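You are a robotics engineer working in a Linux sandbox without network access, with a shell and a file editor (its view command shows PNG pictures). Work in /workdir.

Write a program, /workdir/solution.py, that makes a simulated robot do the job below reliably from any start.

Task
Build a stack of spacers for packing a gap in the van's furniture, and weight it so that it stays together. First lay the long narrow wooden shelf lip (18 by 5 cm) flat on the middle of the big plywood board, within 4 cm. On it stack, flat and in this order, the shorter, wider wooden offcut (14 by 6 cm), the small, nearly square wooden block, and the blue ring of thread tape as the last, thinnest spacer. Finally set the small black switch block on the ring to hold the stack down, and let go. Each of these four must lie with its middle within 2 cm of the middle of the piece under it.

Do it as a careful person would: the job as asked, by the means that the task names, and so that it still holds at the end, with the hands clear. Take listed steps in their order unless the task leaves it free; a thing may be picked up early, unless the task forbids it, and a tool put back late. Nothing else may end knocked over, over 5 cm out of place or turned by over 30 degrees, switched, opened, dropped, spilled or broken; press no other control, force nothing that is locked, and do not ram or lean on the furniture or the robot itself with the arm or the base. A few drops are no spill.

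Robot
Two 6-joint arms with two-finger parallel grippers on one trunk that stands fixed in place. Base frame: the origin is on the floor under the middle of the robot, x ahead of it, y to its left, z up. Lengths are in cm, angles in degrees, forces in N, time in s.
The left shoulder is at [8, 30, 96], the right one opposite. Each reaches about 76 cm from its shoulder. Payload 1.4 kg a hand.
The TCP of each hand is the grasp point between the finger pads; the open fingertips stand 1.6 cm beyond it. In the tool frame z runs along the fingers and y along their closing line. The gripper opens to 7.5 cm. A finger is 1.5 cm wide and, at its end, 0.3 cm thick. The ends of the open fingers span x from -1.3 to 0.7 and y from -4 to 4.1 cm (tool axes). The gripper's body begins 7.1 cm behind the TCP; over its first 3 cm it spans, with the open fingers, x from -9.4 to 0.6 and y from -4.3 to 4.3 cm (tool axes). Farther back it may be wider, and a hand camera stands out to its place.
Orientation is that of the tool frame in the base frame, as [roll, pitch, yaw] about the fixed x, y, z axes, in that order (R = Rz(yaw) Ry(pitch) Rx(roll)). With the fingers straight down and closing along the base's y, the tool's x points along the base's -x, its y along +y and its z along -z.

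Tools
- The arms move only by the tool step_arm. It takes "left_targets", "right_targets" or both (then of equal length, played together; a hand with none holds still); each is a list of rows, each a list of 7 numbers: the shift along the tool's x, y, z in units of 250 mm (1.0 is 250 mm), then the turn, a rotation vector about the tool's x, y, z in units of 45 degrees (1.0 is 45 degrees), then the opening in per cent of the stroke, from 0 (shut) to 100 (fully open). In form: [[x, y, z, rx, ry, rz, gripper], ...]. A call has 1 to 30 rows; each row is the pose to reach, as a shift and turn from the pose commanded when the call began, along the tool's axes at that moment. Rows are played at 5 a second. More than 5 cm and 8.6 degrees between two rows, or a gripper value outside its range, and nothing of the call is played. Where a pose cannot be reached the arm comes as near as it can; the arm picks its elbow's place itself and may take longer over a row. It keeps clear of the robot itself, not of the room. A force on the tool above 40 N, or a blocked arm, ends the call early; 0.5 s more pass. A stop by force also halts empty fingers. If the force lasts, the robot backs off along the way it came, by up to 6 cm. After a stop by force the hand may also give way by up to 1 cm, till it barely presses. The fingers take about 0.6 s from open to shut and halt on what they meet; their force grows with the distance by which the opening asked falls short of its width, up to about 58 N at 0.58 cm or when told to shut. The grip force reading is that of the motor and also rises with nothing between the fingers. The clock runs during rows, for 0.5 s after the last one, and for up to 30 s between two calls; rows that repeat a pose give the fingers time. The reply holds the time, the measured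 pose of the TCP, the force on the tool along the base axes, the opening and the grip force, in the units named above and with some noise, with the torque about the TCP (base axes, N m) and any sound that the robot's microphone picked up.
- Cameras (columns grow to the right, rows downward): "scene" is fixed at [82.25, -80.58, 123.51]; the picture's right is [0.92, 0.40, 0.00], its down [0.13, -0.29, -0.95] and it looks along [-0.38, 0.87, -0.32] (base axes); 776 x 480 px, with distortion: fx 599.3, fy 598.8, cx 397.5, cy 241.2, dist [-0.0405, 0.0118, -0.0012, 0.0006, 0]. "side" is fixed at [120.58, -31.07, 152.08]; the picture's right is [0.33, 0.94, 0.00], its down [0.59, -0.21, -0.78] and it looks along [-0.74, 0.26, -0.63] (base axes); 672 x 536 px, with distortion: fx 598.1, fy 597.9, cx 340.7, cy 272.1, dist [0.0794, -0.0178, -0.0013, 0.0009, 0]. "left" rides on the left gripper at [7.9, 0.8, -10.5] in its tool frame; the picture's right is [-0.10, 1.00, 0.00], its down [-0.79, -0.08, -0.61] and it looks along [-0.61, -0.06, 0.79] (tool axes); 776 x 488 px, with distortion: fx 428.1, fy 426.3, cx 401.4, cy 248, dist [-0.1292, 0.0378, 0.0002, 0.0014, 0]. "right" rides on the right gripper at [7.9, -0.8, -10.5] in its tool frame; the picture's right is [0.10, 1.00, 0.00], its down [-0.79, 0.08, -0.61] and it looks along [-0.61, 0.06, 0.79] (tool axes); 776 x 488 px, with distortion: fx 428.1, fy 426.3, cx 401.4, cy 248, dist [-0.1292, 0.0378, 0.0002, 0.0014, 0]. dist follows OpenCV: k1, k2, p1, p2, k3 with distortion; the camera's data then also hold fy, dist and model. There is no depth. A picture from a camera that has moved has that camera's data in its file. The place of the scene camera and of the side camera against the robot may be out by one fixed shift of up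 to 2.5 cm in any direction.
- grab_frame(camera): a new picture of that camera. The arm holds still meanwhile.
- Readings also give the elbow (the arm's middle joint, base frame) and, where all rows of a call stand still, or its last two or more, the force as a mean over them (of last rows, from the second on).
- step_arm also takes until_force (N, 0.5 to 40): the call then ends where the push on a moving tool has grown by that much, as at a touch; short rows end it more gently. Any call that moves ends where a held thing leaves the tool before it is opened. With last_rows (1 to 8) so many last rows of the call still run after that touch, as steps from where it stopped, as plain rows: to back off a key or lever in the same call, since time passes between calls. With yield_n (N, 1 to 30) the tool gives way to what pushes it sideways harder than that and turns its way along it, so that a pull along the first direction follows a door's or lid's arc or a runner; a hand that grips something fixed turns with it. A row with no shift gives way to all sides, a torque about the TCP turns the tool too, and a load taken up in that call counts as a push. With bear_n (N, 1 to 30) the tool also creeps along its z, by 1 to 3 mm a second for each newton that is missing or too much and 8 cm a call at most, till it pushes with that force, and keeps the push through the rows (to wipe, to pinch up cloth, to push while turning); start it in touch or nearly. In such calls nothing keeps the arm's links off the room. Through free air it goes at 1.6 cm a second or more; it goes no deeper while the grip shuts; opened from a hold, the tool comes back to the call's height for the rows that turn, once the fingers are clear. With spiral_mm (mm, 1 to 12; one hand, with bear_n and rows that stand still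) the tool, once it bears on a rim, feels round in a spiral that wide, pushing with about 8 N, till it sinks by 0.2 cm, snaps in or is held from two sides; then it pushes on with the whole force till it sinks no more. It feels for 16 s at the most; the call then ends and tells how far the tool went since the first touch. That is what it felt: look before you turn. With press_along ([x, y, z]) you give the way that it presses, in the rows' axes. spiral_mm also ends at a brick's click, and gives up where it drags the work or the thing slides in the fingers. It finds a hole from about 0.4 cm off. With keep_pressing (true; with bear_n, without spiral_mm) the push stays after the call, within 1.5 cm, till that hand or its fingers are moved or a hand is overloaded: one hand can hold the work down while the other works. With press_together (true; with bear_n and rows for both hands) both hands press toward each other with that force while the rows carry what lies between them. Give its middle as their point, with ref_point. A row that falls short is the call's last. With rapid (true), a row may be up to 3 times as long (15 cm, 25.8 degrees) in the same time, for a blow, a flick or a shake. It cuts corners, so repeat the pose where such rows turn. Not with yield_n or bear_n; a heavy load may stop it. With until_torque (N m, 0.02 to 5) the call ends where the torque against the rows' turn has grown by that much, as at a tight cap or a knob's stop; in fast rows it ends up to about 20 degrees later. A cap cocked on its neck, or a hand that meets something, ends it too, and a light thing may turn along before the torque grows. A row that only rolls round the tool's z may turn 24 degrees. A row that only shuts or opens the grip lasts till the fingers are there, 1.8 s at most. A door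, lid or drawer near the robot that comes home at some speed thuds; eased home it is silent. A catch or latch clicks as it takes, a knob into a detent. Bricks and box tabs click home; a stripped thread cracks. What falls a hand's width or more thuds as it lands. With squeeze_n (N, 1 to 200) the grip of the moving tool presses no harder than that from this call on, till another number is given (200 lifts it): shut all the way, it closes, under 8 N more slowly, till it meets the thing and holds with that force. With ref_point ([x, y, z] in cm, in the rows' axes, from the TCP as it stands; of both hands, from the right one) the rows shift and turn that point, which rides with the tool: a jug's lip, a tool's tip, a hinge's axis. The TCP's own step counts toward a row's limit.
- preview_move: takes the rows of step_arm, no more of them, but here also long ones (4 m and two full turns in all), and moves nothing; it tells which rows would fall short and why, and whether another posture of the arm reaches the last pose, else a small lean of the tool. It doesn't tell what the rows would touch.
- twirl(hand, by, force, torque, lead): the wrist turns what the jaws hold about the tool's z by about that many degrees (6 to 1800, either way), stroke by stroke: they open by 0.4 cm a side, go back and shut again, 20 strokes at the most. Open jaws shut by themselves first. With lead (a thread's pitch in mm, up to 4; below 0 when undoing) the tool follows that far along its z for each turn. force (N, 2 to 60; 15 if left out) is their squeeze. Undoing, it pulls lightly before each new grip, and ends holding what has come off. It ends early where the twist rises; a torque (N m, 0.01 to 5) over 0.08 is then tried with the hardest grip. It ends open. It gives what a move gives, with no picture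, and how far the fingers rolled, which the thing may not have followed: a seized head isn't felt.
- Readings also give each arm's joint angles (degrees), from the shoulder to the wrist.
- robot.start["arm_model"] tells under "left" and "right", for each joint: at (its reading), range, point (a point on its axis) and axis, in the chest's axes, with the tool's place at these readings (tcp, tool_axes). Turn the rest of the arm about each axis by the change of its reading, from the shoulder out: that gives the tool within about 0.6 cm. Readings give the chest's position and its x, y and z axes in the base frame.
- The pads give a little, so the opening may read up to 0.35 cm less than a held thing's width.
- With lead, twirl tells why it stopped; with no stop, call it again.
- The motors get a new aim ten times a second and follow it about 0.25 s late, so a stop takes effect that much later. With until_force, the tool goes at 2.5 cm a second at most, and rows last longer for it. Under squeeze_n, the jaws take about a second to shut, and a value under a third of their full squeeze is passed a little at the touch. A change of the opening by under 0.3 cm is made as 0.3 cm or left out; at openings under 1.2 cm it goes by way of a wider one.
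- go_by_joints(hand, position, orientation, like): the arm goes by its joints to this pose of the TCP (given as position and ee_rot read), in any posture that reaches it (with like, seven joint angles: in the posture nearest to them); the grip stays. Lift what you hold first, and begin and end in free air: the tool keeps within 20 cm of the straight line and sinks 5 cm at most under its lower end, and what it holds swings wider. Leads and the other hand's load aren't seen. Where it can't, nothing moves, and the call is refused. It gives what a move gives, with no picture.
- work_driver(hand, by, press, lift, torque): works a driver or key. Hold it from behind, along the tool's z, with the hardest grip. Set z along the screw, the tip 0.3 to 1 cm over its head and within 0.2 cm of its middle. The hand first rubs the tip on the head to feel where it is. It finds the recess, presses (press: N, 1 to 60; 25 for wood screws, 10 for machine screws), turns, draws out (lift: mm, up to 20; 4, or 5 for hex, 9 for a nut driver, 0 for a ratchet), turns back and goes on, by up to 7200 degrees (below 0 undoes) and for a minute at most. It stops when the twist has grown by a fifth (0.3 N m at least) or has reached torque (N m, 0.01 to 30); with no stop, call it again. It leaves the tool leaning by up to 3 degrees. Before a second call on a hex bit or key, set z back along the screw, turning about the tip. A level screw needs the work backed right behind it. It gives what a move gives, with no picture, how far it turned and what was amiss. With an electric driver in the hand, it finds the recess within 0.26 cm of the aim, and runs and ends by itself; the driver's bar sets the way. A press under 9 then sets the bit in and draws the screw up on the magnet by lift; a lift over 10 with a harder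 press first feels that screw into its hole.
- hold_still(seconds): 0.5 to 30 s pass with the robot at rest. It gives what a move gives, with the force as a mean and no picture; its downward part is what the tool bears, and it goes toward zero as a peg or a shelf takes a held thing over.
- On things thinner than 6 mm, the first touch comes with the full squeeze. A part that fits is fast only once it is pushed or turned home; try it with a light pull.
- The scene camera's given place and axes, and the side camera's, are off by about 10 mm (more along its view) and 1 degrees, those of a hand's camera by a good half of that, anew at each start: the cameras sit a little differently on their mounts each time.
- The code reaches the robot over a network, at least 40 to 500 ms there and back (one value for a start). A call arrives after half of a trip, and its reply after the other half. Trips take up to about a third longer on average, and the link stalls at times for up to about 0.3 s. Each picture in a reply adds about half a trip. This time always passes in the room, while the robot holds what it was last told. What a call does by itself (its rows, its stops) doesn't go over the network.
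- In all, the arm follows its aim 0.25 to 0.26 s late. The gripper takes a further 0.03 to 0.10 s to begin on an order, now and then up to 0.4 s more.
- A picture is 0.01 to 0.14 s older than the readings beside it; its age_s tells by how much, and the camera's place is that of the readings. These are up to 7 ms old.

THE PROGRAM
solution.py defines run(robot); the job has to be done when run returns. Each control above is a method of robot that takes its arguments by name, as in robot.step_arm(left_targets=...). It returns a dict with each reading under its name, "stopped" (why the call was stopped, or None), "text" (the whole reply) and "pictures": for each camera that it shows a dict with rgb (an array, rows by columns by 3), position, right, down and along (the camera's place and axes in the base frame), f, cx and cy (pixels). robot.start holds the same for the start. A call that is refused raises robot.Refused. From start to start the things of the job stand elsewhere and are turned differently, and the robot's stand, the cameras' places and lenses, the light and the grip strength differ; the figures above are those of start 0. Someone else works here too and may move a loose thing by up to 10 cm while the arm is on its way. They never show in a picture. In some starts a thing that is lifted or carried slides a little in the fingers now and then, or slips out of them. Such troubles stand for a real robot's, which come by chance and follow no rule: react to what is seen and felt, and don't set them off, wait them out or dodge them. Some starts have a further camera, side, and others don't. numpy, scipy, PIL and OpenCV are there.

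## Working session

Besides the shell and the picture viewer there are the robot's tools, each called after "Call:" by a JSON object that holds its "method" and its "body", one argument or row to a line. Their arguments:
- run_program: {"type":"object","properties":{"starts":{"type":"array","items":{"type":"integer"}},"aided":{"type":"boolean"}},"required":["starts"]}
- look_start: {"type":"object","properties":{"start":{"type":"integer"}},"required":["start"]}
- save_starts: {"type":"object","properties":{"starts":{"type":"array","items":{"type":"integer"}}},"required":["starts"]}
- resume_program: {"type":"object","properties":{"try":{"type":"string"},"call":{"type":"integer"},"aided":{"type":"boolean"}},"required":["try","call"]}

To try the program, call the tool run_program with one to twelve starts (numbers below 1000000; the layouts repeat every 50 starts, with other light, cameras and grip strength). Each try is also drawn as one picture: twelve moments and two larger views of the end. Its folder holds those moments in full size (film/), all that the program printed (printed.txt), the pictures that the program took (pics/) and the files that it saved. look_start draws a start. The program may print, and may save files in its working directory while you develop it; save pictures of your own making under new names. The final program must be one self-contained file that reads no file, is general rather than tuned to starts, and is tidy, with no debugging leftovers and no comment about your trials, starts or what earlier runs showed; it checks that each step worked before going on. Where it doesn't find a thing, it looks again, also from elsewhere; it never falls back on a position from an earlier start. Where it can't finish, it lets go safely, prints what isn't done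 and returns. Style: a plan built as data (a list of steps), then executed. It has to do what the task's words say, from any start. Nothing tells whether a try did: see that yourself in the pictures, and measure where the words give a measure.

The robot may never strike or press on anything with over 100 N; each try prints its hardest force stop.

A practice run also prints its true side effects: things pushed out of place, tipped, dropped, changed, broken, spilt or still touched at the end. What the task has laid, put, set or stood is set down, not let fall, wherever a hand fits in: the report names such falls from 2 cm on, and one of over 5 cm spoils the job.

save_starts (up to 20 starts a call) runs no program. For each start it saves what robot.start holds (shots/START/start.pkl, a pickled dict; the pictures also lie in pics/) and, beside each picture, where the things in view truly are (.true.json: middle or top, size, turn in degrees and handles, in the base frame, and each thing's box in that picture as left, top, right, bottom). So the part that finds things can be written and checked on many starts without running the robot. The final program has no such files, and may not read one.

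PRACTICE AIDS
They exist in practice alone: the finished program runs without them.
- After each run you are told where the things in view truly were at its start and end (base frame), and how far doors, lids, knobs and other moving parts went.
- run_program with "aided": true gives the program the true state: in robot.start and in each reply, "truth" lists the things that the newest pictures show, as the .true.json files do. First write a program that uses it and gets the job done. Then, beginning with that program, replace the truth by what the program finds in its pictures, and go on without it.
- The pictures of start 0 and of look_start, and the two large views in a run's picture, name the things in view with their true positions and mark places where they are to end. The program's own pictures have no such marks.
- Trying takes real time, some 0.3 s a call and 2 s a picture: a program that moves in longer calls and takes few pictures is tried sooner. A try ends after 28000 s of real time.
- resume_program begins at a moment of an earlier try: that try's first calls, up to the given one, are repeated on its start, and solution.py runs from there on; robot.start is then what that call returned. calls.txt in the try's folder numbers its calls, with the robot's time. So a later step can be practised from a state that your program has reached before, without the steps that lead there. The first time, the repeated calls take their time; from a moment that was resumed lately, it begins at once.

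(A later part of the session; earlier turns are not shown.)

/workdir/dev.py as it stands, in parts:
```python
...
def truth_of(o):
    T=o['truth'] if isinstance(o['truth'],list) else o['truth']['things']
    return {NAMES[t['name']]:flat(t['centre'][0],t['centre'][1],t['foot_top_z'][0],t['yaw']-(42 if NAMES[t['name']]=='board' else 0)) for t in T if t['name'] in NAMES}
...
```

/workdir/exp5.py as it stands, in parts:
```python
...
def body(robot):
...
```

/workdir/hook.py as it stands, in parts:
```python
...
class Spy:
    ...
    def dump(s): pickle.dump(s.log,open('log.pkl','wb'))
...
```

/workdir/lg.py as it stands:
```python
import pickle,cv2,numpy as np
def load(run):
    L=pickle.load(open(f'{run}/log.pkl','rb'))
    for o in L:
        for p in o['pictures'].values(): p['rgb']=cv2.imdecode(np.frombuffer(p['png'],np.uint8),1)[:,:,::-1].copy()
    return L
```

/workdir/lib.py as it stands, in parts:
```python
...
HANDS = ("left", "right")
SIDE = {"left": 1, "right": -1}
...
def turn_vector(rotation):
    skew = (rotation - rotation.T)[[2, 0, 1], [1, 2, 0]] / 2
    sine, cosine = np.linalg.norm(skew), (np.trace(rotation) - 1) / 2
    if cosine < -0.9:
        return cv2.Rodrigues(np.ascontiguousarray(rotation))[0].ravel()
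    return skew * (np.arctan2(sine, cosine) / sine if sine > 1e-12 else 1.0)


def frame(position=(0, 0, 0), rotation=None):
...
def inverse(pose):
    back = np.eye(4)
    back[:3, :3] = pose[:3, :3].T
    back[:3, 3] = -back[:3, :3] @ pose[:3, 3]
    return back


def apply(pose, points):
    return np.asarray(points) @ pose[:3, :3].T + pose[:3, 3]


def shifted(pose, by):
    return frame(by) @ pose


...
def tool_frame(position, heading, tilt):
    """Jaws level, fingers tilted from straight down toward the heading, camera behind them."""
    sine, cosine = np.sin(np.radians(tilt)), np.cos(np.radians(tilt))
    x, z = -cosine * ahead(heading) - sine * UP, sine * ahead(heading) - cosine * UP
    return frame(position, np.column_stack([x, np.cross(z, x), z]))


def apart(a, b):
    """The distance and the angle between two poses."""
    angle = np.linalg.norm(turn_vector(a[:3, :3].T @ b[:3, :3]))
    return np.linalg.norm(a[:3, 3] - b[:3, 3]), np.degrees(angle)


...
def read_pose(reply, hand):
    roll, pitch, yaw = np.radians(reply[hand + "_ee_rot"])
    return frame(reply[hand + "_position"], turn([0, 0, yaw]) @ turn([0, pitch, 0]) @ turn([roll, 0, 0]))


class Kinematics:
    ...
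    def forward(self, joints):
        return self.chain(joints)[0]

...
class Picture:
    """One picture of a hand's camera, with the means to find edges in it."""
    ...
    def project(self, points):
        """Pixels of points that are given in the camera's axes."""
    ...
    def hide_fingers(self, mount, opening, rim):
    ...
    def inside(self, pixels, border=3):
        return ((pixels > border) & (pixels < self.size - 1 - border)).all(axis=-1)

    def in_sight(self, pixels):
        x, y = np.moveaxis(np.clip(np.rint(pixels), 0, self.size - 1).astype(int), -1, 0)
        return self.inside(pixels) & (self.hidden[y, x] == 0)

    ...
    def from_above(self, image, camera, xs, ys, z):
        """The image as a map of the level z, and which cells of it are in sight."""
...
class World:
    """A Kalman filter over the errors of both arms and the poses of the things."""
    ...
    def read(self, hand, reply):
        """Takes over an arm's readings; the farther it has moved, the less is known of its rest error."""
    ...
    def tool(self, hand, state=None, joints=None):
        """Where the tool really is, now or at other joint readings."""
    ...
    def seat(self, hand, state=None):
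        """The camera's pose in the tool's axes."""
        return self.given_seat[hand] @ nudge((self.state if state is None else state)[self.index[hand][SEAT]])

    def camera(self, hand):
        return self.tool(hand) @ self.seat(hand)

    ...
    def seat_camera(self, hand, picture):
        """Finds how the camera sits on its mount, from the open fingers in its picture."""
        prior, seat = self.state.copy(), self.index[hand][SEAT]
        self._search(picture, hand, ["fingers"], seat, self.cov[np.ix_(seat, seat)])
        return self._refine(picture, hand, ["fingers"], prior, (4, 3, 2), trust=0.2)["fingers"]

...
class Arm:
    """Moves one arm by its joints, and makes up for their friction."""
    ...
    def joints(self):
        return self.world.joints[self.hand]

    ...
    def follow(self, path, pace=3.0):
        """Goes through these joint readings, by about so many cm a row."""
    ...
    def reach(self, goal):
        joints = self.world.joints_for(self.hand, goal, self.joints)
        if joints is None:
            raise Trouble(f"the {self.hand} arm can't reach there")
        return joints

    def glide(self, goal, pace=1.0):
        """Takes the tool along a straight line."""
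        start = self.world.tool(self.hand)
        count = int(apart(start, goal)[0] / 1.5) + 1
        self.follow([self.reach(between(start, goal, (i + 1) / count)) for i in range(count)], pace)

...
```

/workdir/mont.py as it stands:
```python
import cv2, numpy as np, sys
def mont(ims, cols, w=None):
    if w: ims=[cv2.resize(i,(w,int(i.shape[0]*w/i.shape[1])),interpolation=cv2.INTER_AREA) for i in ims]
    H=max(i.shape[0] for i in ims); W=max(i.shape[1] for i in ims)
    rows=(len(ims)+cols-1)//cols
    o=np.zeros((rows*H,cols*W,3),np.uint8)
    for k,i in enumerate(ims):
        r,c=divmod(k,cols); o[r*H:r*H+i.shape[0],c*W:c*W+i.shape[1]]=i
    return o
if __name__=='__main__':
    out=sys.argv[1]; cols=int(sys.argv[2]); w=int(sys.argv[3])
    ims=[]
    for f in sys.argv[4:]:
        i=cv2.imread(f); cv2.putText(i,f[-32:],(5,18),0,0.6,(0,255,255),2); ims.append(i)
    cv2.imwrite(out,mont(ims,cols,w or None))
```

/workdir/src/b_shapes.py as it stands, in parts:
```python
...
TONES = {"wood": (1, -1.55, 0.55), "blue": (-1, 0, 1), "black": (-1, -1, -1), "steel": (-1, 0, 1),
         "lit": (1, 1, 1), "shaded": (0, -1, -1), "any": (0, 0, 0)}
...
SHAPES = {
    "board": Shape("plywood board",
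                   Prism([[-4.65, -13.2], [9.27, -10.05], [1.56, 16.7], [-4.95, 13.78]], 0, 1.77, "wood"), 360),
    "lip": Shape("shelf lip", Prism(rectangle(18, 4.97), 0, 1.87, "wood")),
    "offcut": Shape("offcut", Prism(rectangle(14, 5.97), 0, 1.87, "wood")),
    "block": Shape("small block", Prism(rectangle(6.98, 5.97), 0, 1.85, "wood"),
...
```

```bash
cd /workdir; paste <(cut -c1-100 runs/008_start22/printed.txt) <(sed 's/.*\] \[/[/' runs/008_start7/printed.txt)
```

```text
0 [ 0.1   0.63 -0.41 -0.3  -0.09 -0.18] [-0.  0. -0.  0. -0.  0.]	[0. 0. 0. 0. 0. 0.]
1 [ 0.15  0.75 -0.29 -0.18 -0.01 -0.1 ] [ 0.05 -0.01  0.08 -0.58  0.04  0.02]	[ 0.07  0.13 -0.04 -0.09  0.06  0.04]
2 [ 0.2   0.87 -0.17 -0.06  0.07 -0.02] [ 0.09  0.51 -0.26  0.05  0.06  0.11]	[ 0.05  0.49 -0.3   0.01 -0.06  0.03]
3 [ 0.25  0.99 -0.05  0.06  0.15  0.06] [ 0.1   0.38  0.35 -0.43  0.06  0.12]	[ 0.22  0.59 -0.33  0.03  0.51  0.36]
4 [0.3  1.11 0.07 0.18 0.23 0.14] [0.11 0.61 0.23 0.16 0.07 0.13]	[ 0.26  0.56 -0.31  0.04  0.46  0.32]
5 [0.35 1.23 0.19 0.3  0.31 0.22] [ 0.1   0.63  0.67 -0.1  -0.03  0.07]	[ 0.32  0.61 -0.3   0.09  0.52  0.3 ]
6 [0.4  1.35 0.31 0.42 0.39 0.3 ] [ 0.12  0.64  0.7  -0.04  0.07  0.14]	[ 0.31  0.83 -0.32  0.28  0.49  0.36]
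7 [0.45 1.47 0.43 0.54 0.47 0.38] [0.13 0.83 0.69 0.18 0.07 0.15]	[0.31 0.96 0.15 0.4  0.49 0.37]
8 [0.5  1.59 0.55 0.66 0.55 0.46] [0.26 0.88 0.7  0.33 0.2  0.18]	[0.34 0.84 0.57 0.19 0.44 0.33]
9 [0.55 1.71 0.67 0.78 0.63 0.54] [0.49 0.97 0.75 0.38 0.74 0.44]	[0.55 0.89 0.55 0.36 0.86 0.57]
10 [0.6  1.83 0.79 0.9  0.71 0.62] [0.42 1.05 0.77 0.78 0.47 0.4 ]	[0.56 1.15 0.49 0.56 0.92 0.7 ]
11 [0.65 1.95 0.91 1.02 0.79 0.7 ] [0.54 1.12 1.3  0.58 0.69 0.42]	[0.58 1.38 0.42 0.79 0.93 0.72]
12 [0.7  2.07 1.03 1.14 0.87 0.78] [0.52 1.12 1.42 0.56 0.75 0.47]	[0.58 1.62 0.39 0.98 0.93 0.73]
13 [0.75 2.19 1.15 1.26 0.95 0.86] [0.56 1.44 1.23 1.13 0.81 0.94]	[0.74 1.63 0.67 1.1  1.34 1.15]
14 [0.8  2.31 1.27 1.38 1.03 0.94] [0.55 1.59 1.4  1.21 0.8  0.95]	[0.78 1.73 0.92 1.16 1.33 1.  ]
15 [0.85 2.43 1.39 1.5  1.11 1.02] [0.7  1.98 1.12 1.5  0.85 0.93]	[0.75 2.11 0.75 1.84 1.17 1.06]
16 [0.9  2.55 1.51 1.62 1.19 1.1 ] [0.76 1.99 1.38 1.64 0.99 0.98]	[0.75 2.05 0.94 1.71 1.16 1.06]
17 [0.95 2.67 1.63 1.74 1.27 1.18] [0.77 2.15 1.42 1.92 0.99 1.  ]	[0.92 2.14 1.38 1.69 1.51 1.37]
18 [1.   2.79 1.75 1.86 1.35 1.26] [0.77 2.19 1.51 1.8  0.99 1.  ]	[1.01 2.1  1.62 1.58 1.58 1.43]
19 [1.05 2.91 1.87 1.98 1.43 1.34] [0.79 2.49 1.23 2.29 1.24 1.16]	[1.09 2.38 1.43 1.99 1.75 1.44]
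20 [1.1  3.03 1.99 2.1  1.51 1.42] [0.94 2.5  1.58 2.23 1.37 1.2 ]	[1.16 2.28 1.93 1.79 1.8  1.49]
21 [1.15 3.15 2.11 2.22 1.59 1.5 ] [1.06 2.58 1.75 2.18 1.48 1.22]	[1.14 2.31 2.4  1.69 1.7  1.43]
20 [1.1  3.03 1.99 2.1  1.51 1.42] [1.04 2.62 1.72 2.27 1.43 1.27]	[1.15 2.49 2.11 1.91 1.7  1.44]
19 [1.05 2.91 1.87 1.98 1.43 1.34] [1.01 2.64 1.82 1.84 1.45 1.18]	[1.12 2.67 1.57 2.26 1.68 1.42]
18 [1.   2.79 1.75 1.86 1.35 1.26] [0.97 2.63 1.8  1.97 1.39 1.22]	[1.02 2.61 1.5  2.09 1.49 1.41]
17 [0.95 2.67 1.63 1.74 1.27 1.18] [0.98 2.66 1.75 1.89 1.4  1.22]	[1.12 2.63 1.03 2.24 1.6  1.4 ]
16 [0.9  2.55 1.51 1.62 1.19 1.1 ] [0.98 2.66 1.46 1.89 1.43 1.15]	[1.07 2.64 0.94 2.12 1.61 1.49]
15 [0.85 2.43 1.39 1.5  1.11 1.02] [1.   2.67 1.4  1.95 1.52 1.23]	[1.13 2.59 1.01 1.8  1.69 1.45]
14 [0.8  2.31 1.27 1.38 1.03 0.94] [0.87 2.57 1.53 1.31 1.06 1.06]	[1.11 2.66 0.79 1.95 1.75 1.51]
13 [0.75 2.19 1.15 1.26 0.95 0.86] [0.73 2.66 1.34 1.51 0.95 0.98]	[1.05 2.54 1.03 1.53 1.31 1.45]
12 [0.7  2.07 1.03 1.14 0.87 0.78] [0.74 2.58 1.26 1.35 1.04 1.04]	[0.99 2.56 0.89 1.14 1.36 1.46]
11 [0.65 1.95 0.91 1.02 0.79 0.7 ] [0.74 2.61 0.78 1.51 0.8  0.9 ]	[0.93 2.64 0.54 1.31 1.32 1.43]
10 [0.6  1.83 0.79 0.9  0.71 0.62] [0.69 2.65 0.7  1.35 0.81 0.74]	[0.89 2.48 0.5  0.61 1.28 1.43]
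9 [0.55 1.71 0.67 0.78 0.63 0.54] [0.61 2.54 0.18 1.37 0.64 0.74]	[0.93 2.57 0.41 0.82 1.31 1.46]
8 [0.5  1.59 0.55 0.66 0.55 0.46] [0.57 2.52 0.21 1.27 0.68 0.77]	[0.87 2.31 0.5  0.39 1.07 1.16]
7 [0.45 1.47 0.43 0.54 0.47 0.38] [ 0.59  2.57 -0.01  1.24  0.75  0.65]	[0.87 2.31 0.15 0.73 1.06 1.16]
6 [0.4  1.35 0.31 0.42 0.39 0.3 ] [0.43 2.47 0.   0.83 0.29 0.36]	[0.86 2.26 0.05 0.48 1.07 1.15]
5 [0.35 1.23 0.19 0.3  0.31 0.22] [0.41 2.46 0.01 0.73 0.28 0.35]	[0.77 2.22 0.15 0.33 0.7  0.78]
4 [0.3  1.11 0.07 0.18 0.23 0.14] [ 0.42  2.3  -0.05  0.55  0.29  0.34]	[ 0.74  2.23 -0.5   0.67  0.78  0.76]
3 [ 0.25  0.99 -0.05  0.06  0.15  0.06] [ 0.38  2.15 -0.19  0.54  0.35  0.38]	[ 0.68  2.03 -0.3   0.36  0.74  0.72]
2 [ 0.2   0.87 -0.17 -0.06  0.07 -0.02] [ 0.34  1.76 -0.1   0.14  0.32  0.34]	[ 0.63  1.93 -0.54  0.31  0.59  0.74]
1 [ 0.15  0.75 -0.29 -0.18 -0.01 -0.1 ] [ 0.32  1.67 -0.03  0.06  0.23 -0.03]	[ 0.65  1.94 -0.73  0.28  0.62  0.68]
0 [ 0.1   0.63 -0.41 -0.3  -0.09 -0.18] [ 0.24  1.45 -0.12 -0.23  0.06 -0.09]	[ 0.61  1.81 -0.88  0.16  0.61  0.6 ]
-1 [ 0.05  0.51 -0.53 -0.42 -0.17 -0.26] [ 0.11  1.42 -1.18  0.06  0.02 -0.05]	[ 0.53  1.42 -0.69 -0.24  0.52  0.65]
-2 [-0.    0.39 -0.65 -0.54 -0.25 -0.34] [ 0.06  1.26 -0.96 -0.3  -0.01 -0.08]	[ 0.34  1.36 -0.93 -0.03  0.26  0.26]
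-3 [-0.05  0.27 -0.77 -0.66 -0.33 -0.42] [-0.02  1.28 -1.03 -0.25 -0.45 -0.24]	[ 0.19  1.19 -0.94 -0.35 -0.06  0.17]
-4 [-0.1   0.15 -0.89 -0.78 -0.41 -0.5 ] [ 0.    1.11 -0.9  -0.41 -0.22 -0.23]	[ 0.23  1.14 -1.17 -0.37  0.08  0.19]
-5 [-0.15  0.03 -1.01 -0.9  -0.49 -0.58] [-0.03  0.87 -1.11 -0.76 -0.35 -0.25]	[ 0.2   0.52 -0.85 -1.37  0.05  0.16]
-6 [-0.2  -0.09 -1.13 -1.02 -0.57 -0.66] [-0.03  0.85 -1.02 -0.84 -0.35 -0.25]	[ 0.17  0.58 -1.29 -1.09  0.03  0.15]
-7 [-0.25 -0.21 -1.25 -1.14 -0.65 -0.74] [-0.09  0.68 -1.02 -1.05 -0.5  -0.61]	[ 0.15  0.55 -1.27 -1.28 -0.05 -0.3 ]
held [-0.09  0.73 -1.21 -0.92 -0.5  -0.61]	held [ 0.14  0.6  -1.45 -1.14 -0.07 -0.31]
pulse 0.6 [ 0.04  0.02 -0.01 -0.01  0.03  0.02] [ 0.08  0.18 -0.1   0.52  0.07  0.04]	[0.01 0.08 0.   0.12 0.01 0.  ]
pulse 0.8 [ 0.12  0.05 -0.18 -0.07  0.02  0.01] [-0.17  0.36 -0.12  0.26 -0.09  0.07]	[0.13 0.15 0.2  0.25 0.08 0.18]
pulse 1.0 [-0.08  0.09 -0.26  0.08 -0.07 -0.05] [0.13 0.4  0.29 0.31 0.27 0.19]	[-0.02  0.39  0.15  0.15 -0.01 -0.01]
pulse 1.2 [ 0.02  0.01  0.05 -0.26  0.1   0.07] [ 0.    0.38 -0.26  0.78 -0.1   0.  ]	[-0.06  0.55  0.21 -0.16 -0.07  0.02]
pulse 1.4 [ 0.02 -0.07 -0.45  0.33  0.02  0.01] [-0.06  0.61  0.8  -0.32 -0.15  0.27]	[0.14 0.75 0.08 0.27 0.01 0.08]
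pulse -0.6 [ 0.08  0.06  0.44 -0.31  0.06  0.05] [-0.05 -0.1   0.28 -0.77 -0.04 -0.04]	[-0.02  0.07 -0.16  0.3  -0.3  -0.07]
pulse -0.8 [ 0.01  0.09 -0.1   0.11  0.01  0.01] [-0.14 -0.12  0.75 -0.73 -0.13 -0.02]	[ 0.05 -0.09 -0.17 -0.14 -0.02 -0.09]
pulse -1 [-0.02 -0.05  0.7  -0.35 -0.02 -0.01] [-0.16 -0.35  0.49 -0.84 -0.23 -0.1 ]	[ 0.07 -0.08 -0.06 -0.15 -0.14  0.04]
pulse -1.2 [-0.07  0.13 -0.11  0.09 -0.06 -0.04] [-0.05 -0.09  0.13 -0.63 -0.03 -0.03]	[-0.03 -0.34  0.13 -0.69 -0.4  -0.07]
pulse -1.4 [ 0.   -0.05  0.1  -0.14  0.1   0.  ] [-0.19  0.08 -0.64  0.36 -0.37 -0.05]	[-0.08 -0.26 -0.08 -0.46 -0.15 -0.1 ]
pulse -1.6 [ 0.02 -0.06  0.09 -0.13  0.12  0.01] [ 0.04 -0.02 -1.18  0.   -0.05 -0.04]	[-0.07 -0.39 -0.06 -0.75 -0.16 -0.04]
pulse 1.6 [-0.1   0.25 -1.19  0.64 -0.16 -0.11] [0.2  0.69 0.79 0.32 0.33 0.23]	[ 0.06  0.7   0.38  0.52 -0.07  0.08]
```

```bash
cd /workdir && ls src && cat > chk1.py <<'EOF'
from dev import *
for run in ('runs/006_start22','runs/007_start22'):
    L=load(run); w=World(L[0]); last=L[0]; E=[]
    s0=inverse(read_pose(L[0],'right'))@Picture(L[0]['pictures']['right']).given
    print(apart(s0,w.given_seat['right']))
    for o in L[1:]:
        if o['call']=='step_arm': last=o
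        if o['call']=='grab_frame' and 'right' in o['pictures']:
            p=o['pictures']['right']; g=frame(p['position'],np.column_stack([p['right'],p['down'],p['along']]))
            E.append(apart(read_pose(last,'right'),g@inverse(s0))+(p.get('age_s',0),))
    print(np.array(E).T)
print({k:v for k,v in p.items() if k not in('rgb','png')}); print(last['text'])
EOF
python chk1.py
```

```text
a_geometry.py
b_shapes.py
c_picture.py
d_world.py
f_arm.py
(np.float64(0.01729252539018606), np.float64(0.03433479641837703))
[[0.17 0.18 0.13 0.12 0.16 0.12 0.16 0.14 0.13 0.15 0.12 0.18 0.13 0.12 0.14 0.15 0.16 0.15 0.13]
 [0.09 0.08 0.09 0.07 0.08 0.07 0.07 0.08 0.09 0.08 0.07 0.07 0.1  0.09 0.05 0.09 0.09 0.08 0.07]
 [0.04 0.03 0.03 0.03 0.03 0.03 0.03 0.03 0.04 0.04 0.04 0.03 0.05 0.02 0.03 0.03 0.02 0.02 0.03]]
(np.float64(0.01729252539018606), np.float64(0.03433479641837703))
[[0.16 0.19 0.14 0.11 0.15 0.15 0.12 0.14 0.14 0.13 0.15 0.18 0.11 0.14 0.15 0.16 0.14 0.11 0.11 0.14 0.15 0.11 0.14 0.15 0.12 0.13 0.13 0.14 0.12 0.13 0.13 0.13 0.15 0.11 0.13 0.13 0.12 0.13]
 [0.1  0.06 0.07 0.09 0.07 0.06 0.08 0.08 0.09 0.07 0.1  0.1  0.08 0.1  0.07 0.04 0.05 0.08 0.08 0.04 0.07 0.07 0.09 0.07 0.05 0.11 0.06 0.03 0.1  0.09 0.07 0.06 0.07 0.07 0.08 0.1  0.04 0.06]
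 [0.04 0.03 0.03 0.03 0.04 0.03 0.03 0.04 0.01 0.03 0.02 0.03 0.04 0.04 0.04 0.02 0.04 0.04 0.01 0.03 0.05 0.04 0.04 0.02 0.03 0.03 0.04 0.02 0.04 0.03 0.04 0.04 0.04 0.03 0.01 0.03 0.03 0.03]]
{'position': array([ 35.94, -17.65, 101.95]), 'right': array([-0.23,  0.97, -0.1 ]), 'down': array([-0.03,  0.1 ,  0.99]), 'along': array([0.97, 0.23, 0.01]), 'f': 428.1, 'cx': 401.4, 'cy': 248.0, 'fy': 426.3, 'dist': array([-0.13,  0.04,  0.  ,  0.  ,  0.  ]), 'model': 'radial', 'age_s': 0.029}
time: 224.7
left_position: [30.61, 29.75, 88.55]
left_ee_rot: [-179.5, 0.2, 179.6]
left_ft_force: [-0.7, 0.3, -0.9]
left_wrist_torque: [0.0, 0.02, 0.02]
left_opening: 7.51
left_grip_force: 0.1
left_joint angles: [0.2, 7.8, 0.0, 118.2, 53.8, 89.5, -0.2]
left_elbow: [11.59, 30.01, 122.2]
right_position: [50.03, -1.39, 102.11]
right_ee_rot: [-174.8, 51.8, -116.1]
right_ft_force: [-5.6, -1.0, -1.8]
right_wrist_torque: [0.02, -0.01, -0.03]
right_opening: 7.51
right_grip_force: 0.1
right_joint angles: [27.7, 23.0, 0.0, 79.7, 29.2, 67.1, -23.3]
right_elbow: [16.89, -24.29, 120.29]
right joints allow a turn about the tool's z of: [140.0, -90.0]
chest position: [0.0, 0.0, 96.01]
chest axes: [[1.0, 0.0, 0.0], [0.0, 1.0, 0.0], [0.0, 0.0, 1.0]]
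```

```bash
cd /workdir && cat > chk1.py <<'EOF'
from dev import *
for run in ('runs/007_start22',):
    L=load(run); w=World(L[0]); last=L[0]; E=[]
    s0=inverse(read_pose(L[0],'right'))@Picture(L[0]['pictures']['right']).given; print(s0[:3,3])
    for o in L[1:]:
        if o['call']=='step_arm': last=o
        if o['call']=='grab_frame' and 'right' in o['pictures']:
            p=o['pictures']['right']; g=frame(p['position'],np.column_stack([p['right'],p['down'],p['along']]))
            s=inverse(read_pose(last,'right'))@g; E.append(np.r_[s[:3,3],np.degrees(turn_vector(s0[:3,:3].T@s[:3,:3]))])
    E=np.array(E); print(E.mean(0),E.std(0)); print(p['position'].tolist(),p['right'].tolist())
EOF
python chk1.py
```

```text
[  8.    -0.72 -10.55]
[  7.87  -0.7  -10.57   0.01   0.01  -0.05] [0.01 0.04 0.02 0.03 0.04 0.02]
[35.94, -17.65, 101.95] [-0.2271, 0.9682, -0.104]
```

```bash
cd /workdir && cat > det0.py <<'EOF'
from dev import *
xs=np.arange(30,86,.25); ys=np.arange(-56,56,.25); ims=[]
for run,ii in (('0',(2,16)),('16',(2,16)),('7',(2,16)),('21',(2,17))):
    L=load('runs/005_start'+run); w=World(L[0])
    for i in ii:
        o=L[i]; h=list(o['pictures'])[0]; pic=Picture(o['pictures'][h]); w.read(h,o); w.seat_camera(h,pic); pic.hide_fingers(w.seat(h),7.5,8)
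        rgb,seen=pic.from_above(pic.rgb,w.camera(h),xs,ys,91.8); lg,_=pic.from_above(pic.log,w.camera(h),xs,ys,91.8)
        red=lg@np.array(TONES['wood']); m=np.median(red[seen&(lg[...,0]-lg[...,2]>.2)])
        a=(rgb*seen[...,None])[::-1,::-1,::-1].astype(np.uint8); b=(np.clip((red-m)*1200+100,0,255)*seen)[::-1,::-1].astype(np.uint8)
        ims+=[a,cv2.cvtColor(b,cv2.COLOR_GRAY2BGR)]
cv2.imwrite('v/a.png',mont(ims,4))
EOF
python det0.py
```

```text
(no output)
```

View /workdir/v/a.png

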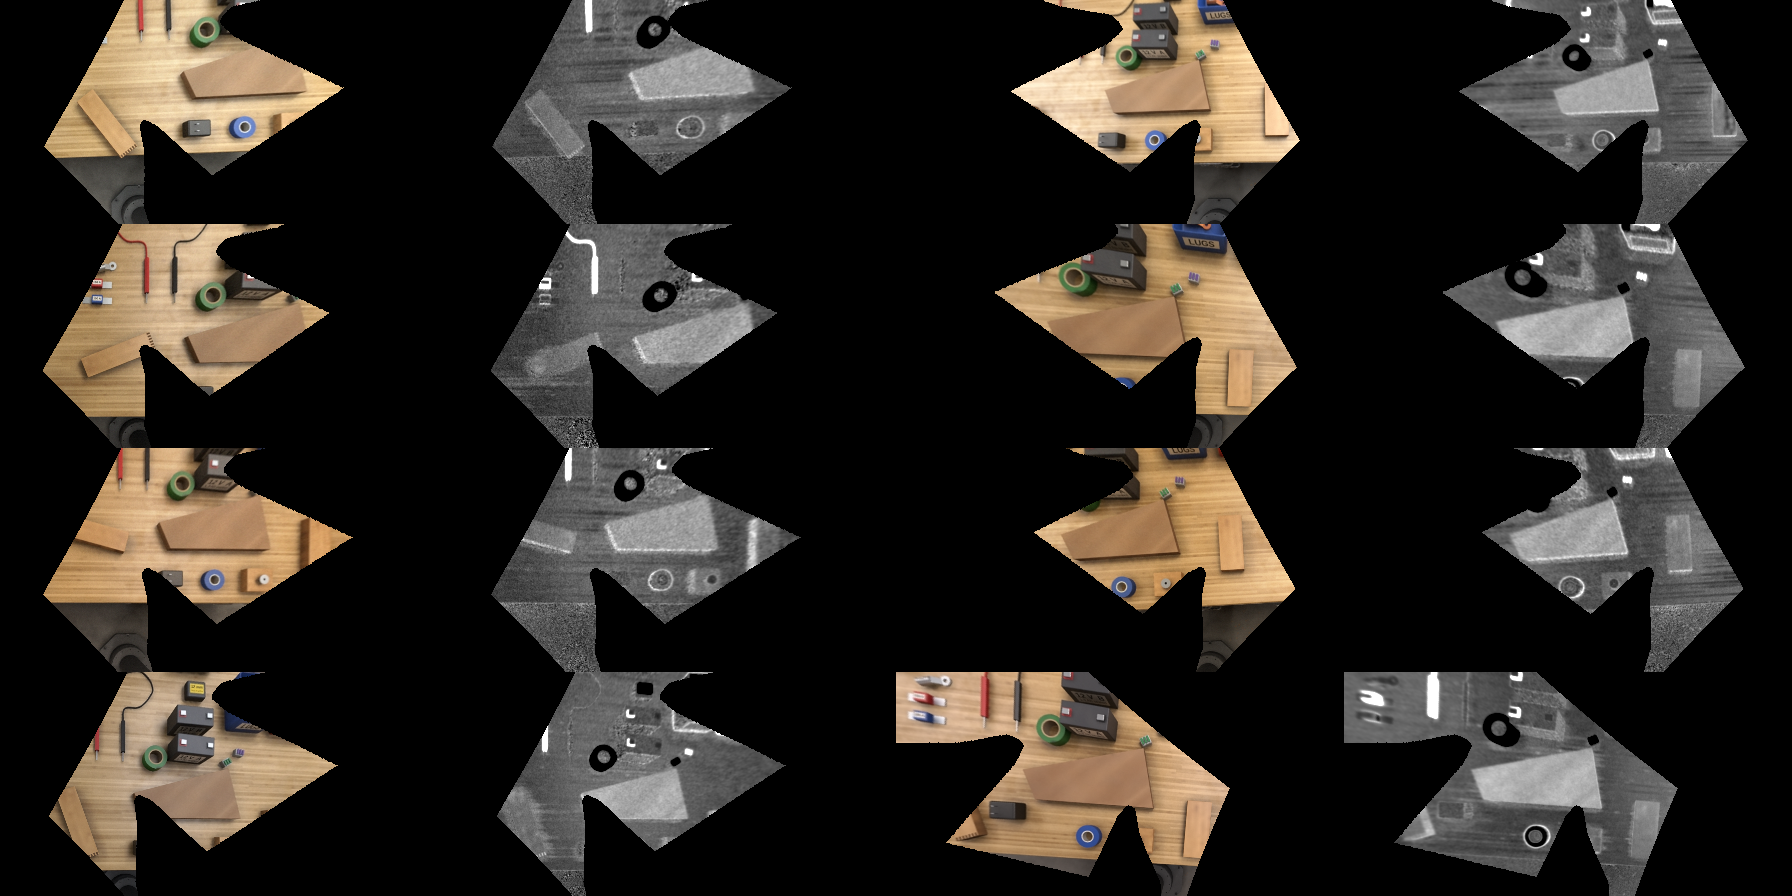

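```bash
cd /workdir && cat >> dev.py <<'EOF'
import json
def layout(s):
    T={}
    for f in sorted(glob.glob(f'/workdir/shots/{s}/pics/*.true.json')): T.update(truth_of({'truth':json.load(open(f))}))
    return T
def start_of(s): return pickle.load(open(f'/workdir/shots/{s}/start.pkl','rb'))
EOF
cat > look1.py <<'EOF'
from dev import *
st=start_of(0); w=World(st); pic=Picture(st['pictures']['left']); h='left'; pic.hide_fingers(w.seat(h),7.5,20); K=w.kinematics[h]
rng=np.random.default_rng(0); P=[];N=[]
for s in range(40):
    T=layout(s)
    for n,p in T.items():
        for rep in range(2):
            q=p.copy()
            if rep: q=shifted(q,np.r_[rng.uniform(-7,7,2),0]); 
            if q[0,3]<T['ring'][0,3]-2: continue
            c=SHAPES[n].body.outline; c=c[::max(1,len(c)//4)][:4]; c=np.vstack([c,(c+np.roll(c,1,0))/2,c/2]); pts=apply(q,np.c_[c,np.full(12,1.8)])
            if n=='offcut': pts=pts*[1,-1,1]
            if n=='block' : pts=pts*[1,-1,1]
            P.append(pts); N.append((n,rep))
P=np.array(P); wt=np.array([1 if r==0 else .3 for n,r in N])
def cover(q):
    T=K.forward(q); C=T@w.seat(h)
    if T[2,3]<108 or T[0,3]<24: return np.zeros(len(P))
    pc=apply(inverse(C),P); px=pic.project(pc); d=np.linalg.norm(pc,axis=-1); el=np.degrees(np.arcsin((C[2,3]-92)/d))
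    ok=pic.in_sight(px)&pic.inside(px,20)&(pc[...,2]>5)&(el>38)&(d<62)
    return np.clip((ok.mean(1)-.55)/.4,0,1)
lo=np.array([-20,-5,30,20,50,-112]); hi=np.array([55,45,95,84,130,112])
def opt(base):
    Q=rng.uniform(lo,hi,(3000,6)); 
    for it in range(8):
        S=np.array([np.maximum(cover(q),base)@wt for q in Q]); Q=Q[np.argsort(-S)[:20]]; best=Q[0].round()
        Q=np.vstack([Q,np.clip(np.repeat(Q,20,0)+rng.normal(0,6*.75**it,(400,6)),lo,hi)])
    return best
def rep(q,base):
    c=cover(q); T=K.forward(q); C=T@w.seat(h); b=np.maximum(c,base)
    print(q,'tcp',T[:3,3].round(),'cam',C[:3,3].round(),C[:3,2],{n:round(np.mean([x for x,m in zip(b,N) if m==(n,0)]),2) for n in SHAPES},round(b@wt/wt.sum(),2)); return b
b=np.zeros(len(P))
for q in ([16,12,58,68,103,-104],[34,20,45,72,100,-108],[-2,12,58,68,103,-104],[46,12,58,68,112,-100]): b=rep(np.array(q,float),b)
b=np.zeros(len(P))
for k in range(4): b=rep(opt(b),b)
EOF
OMP_NUM_THREADS=1 python look1.py
```

```text
[  16.   12.   58.   68.  103. -104.] tcp [ 51.  25. 120.] cam [ 46.  32. 130.] [ 0.33 -0.49 -0.81] {'board': np.float64(0.63), 'lip': np.float64(0.59), 'offcut': np.float64(0.86), 'block': np.float64(0.15), 'ring': np.float64(0.52), 'switch': np.float64(0.14)} 0.48
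[  34.   20.   45.   72.  100. -108.] tcp [ 49.   9. 121.] cam [ 48.  17. 131.] [ 0.11 -0.58 -0.81] {'board': np.float64(0.98), 'lip': np.float64(0.6), 'offcut': np.float64(0.87), 'block': np.float64(0.9), 'ring': np.float64(0.58), 'switch': np.float64(0.87)} 0.79
[  -2.   12.   58.   68.  103. -104.] tcp [ 50.  39. 120.] cam [ 44.  44. 130.] [ 0.46 -0.37 -0.81] {'board': np.float64(0.98), 'lip': np.float64(0.76), 'offcut': np.float64(0.94), 'block': np.float64(0.9), 'ring': np.float64(0.58), 'switch': np.float64(0.87)} 0.84
[  46.   12.   58.   68.  112. -100.] tcp [ 43.   6. 121.] cam [ 41.  13. 131.] [ 0.18 -0.55 -0.82] {'board': np.float64(0.98), 'lip': np.float64(0.76), 'offcut': np.float64(0.94), 'block': np.float64(0.99), 'ring': np.float64(0.62), 'switch': np.float64(1.0)} 0.88
[  55.    7.   58.   84.  130. -112.] tcp [ 38.   9. 124.] cam [ 35.  11. 137.] [ 0.22 -0.15 -0.96] {'board': np.float64(0.86), 'lip': np.float64(0.84), 'offcut': np.float64(0.86), 'block': np.float64(0.8), 'ring': np.float64(0.91), 'switch': np.float64(0.9)} 0.85
[-16.  -5.  78.  70.  55.  97.] tcp [ 41.  26. 121.] cam [ 34.  24. 131.] [ 0.55  0.21 -0.81] {'board': np.float64(0.86), 'lip': np.float64(0.99), 'offcut': np.float64(0.99), 'block': np.float64(1.0), 'ring': np.float64(0.91), 'switch': np.float64(1.0)} 0.95
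[ 22.  21.  39.  83.  63. 107.] tcp [ 42.   3. 123.] cam [ 35.   4. 134.] [ 0.52 -0.02 -0.85] {'board': np.float64(1.0), 'lip': np.float64(0.99), 'offcut': np.float64(0.99), 'block': np.float64(1.0), 'ring': np.float64(1.0), 'switch': np.float64(1.0)} 0.99
[   5.   -5.   67.   83.  106. -112.] tcp [ 39.  36. 122.] cam [ 36.  40. 134.] [ 0.26 -0.33 -0.91] {'board': np.float64(1.0), 'lip': np.float64(1.0), 'offcut': np.float64(1.0), 'block': np.float64(1.0), 'ring': np.float64(1.0), 'switch': np.float64(1.0)} 1.0
```

```bash
cd /workdir && cat > exp7.py <<'EOF'

def run(robot):
    robot=Spy(robot); w=World(robot.start); A={h:Arm(robot,w,h) for h in HANDS}
    for h,a in A.items():
        sg=SIDE[h]; a.glide(shifted(w.tool(h),[0,0,8]),3); a.follow([a.reach(tool_frame([30,36*sg,106],12*sg,30))],4); a.home=a.joints.copy()
    for h,a in A.items():
        sg=SIDE[h]
        for q in ([5,-5,67,83,106,-112],[55,7,58,84,130,-112],[22,21,39,83,63,107],[-16,-5,78,70,55,97]):
            a.follow([np.array(q,float)],4); robot.grab_frame(camera=h)
        a.follow([a.home],4)
    robot.dump()
EOF
cat lib.py hook.py exp7.py > solution.py; python -c "import solution"
```

```text
(no output)
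```

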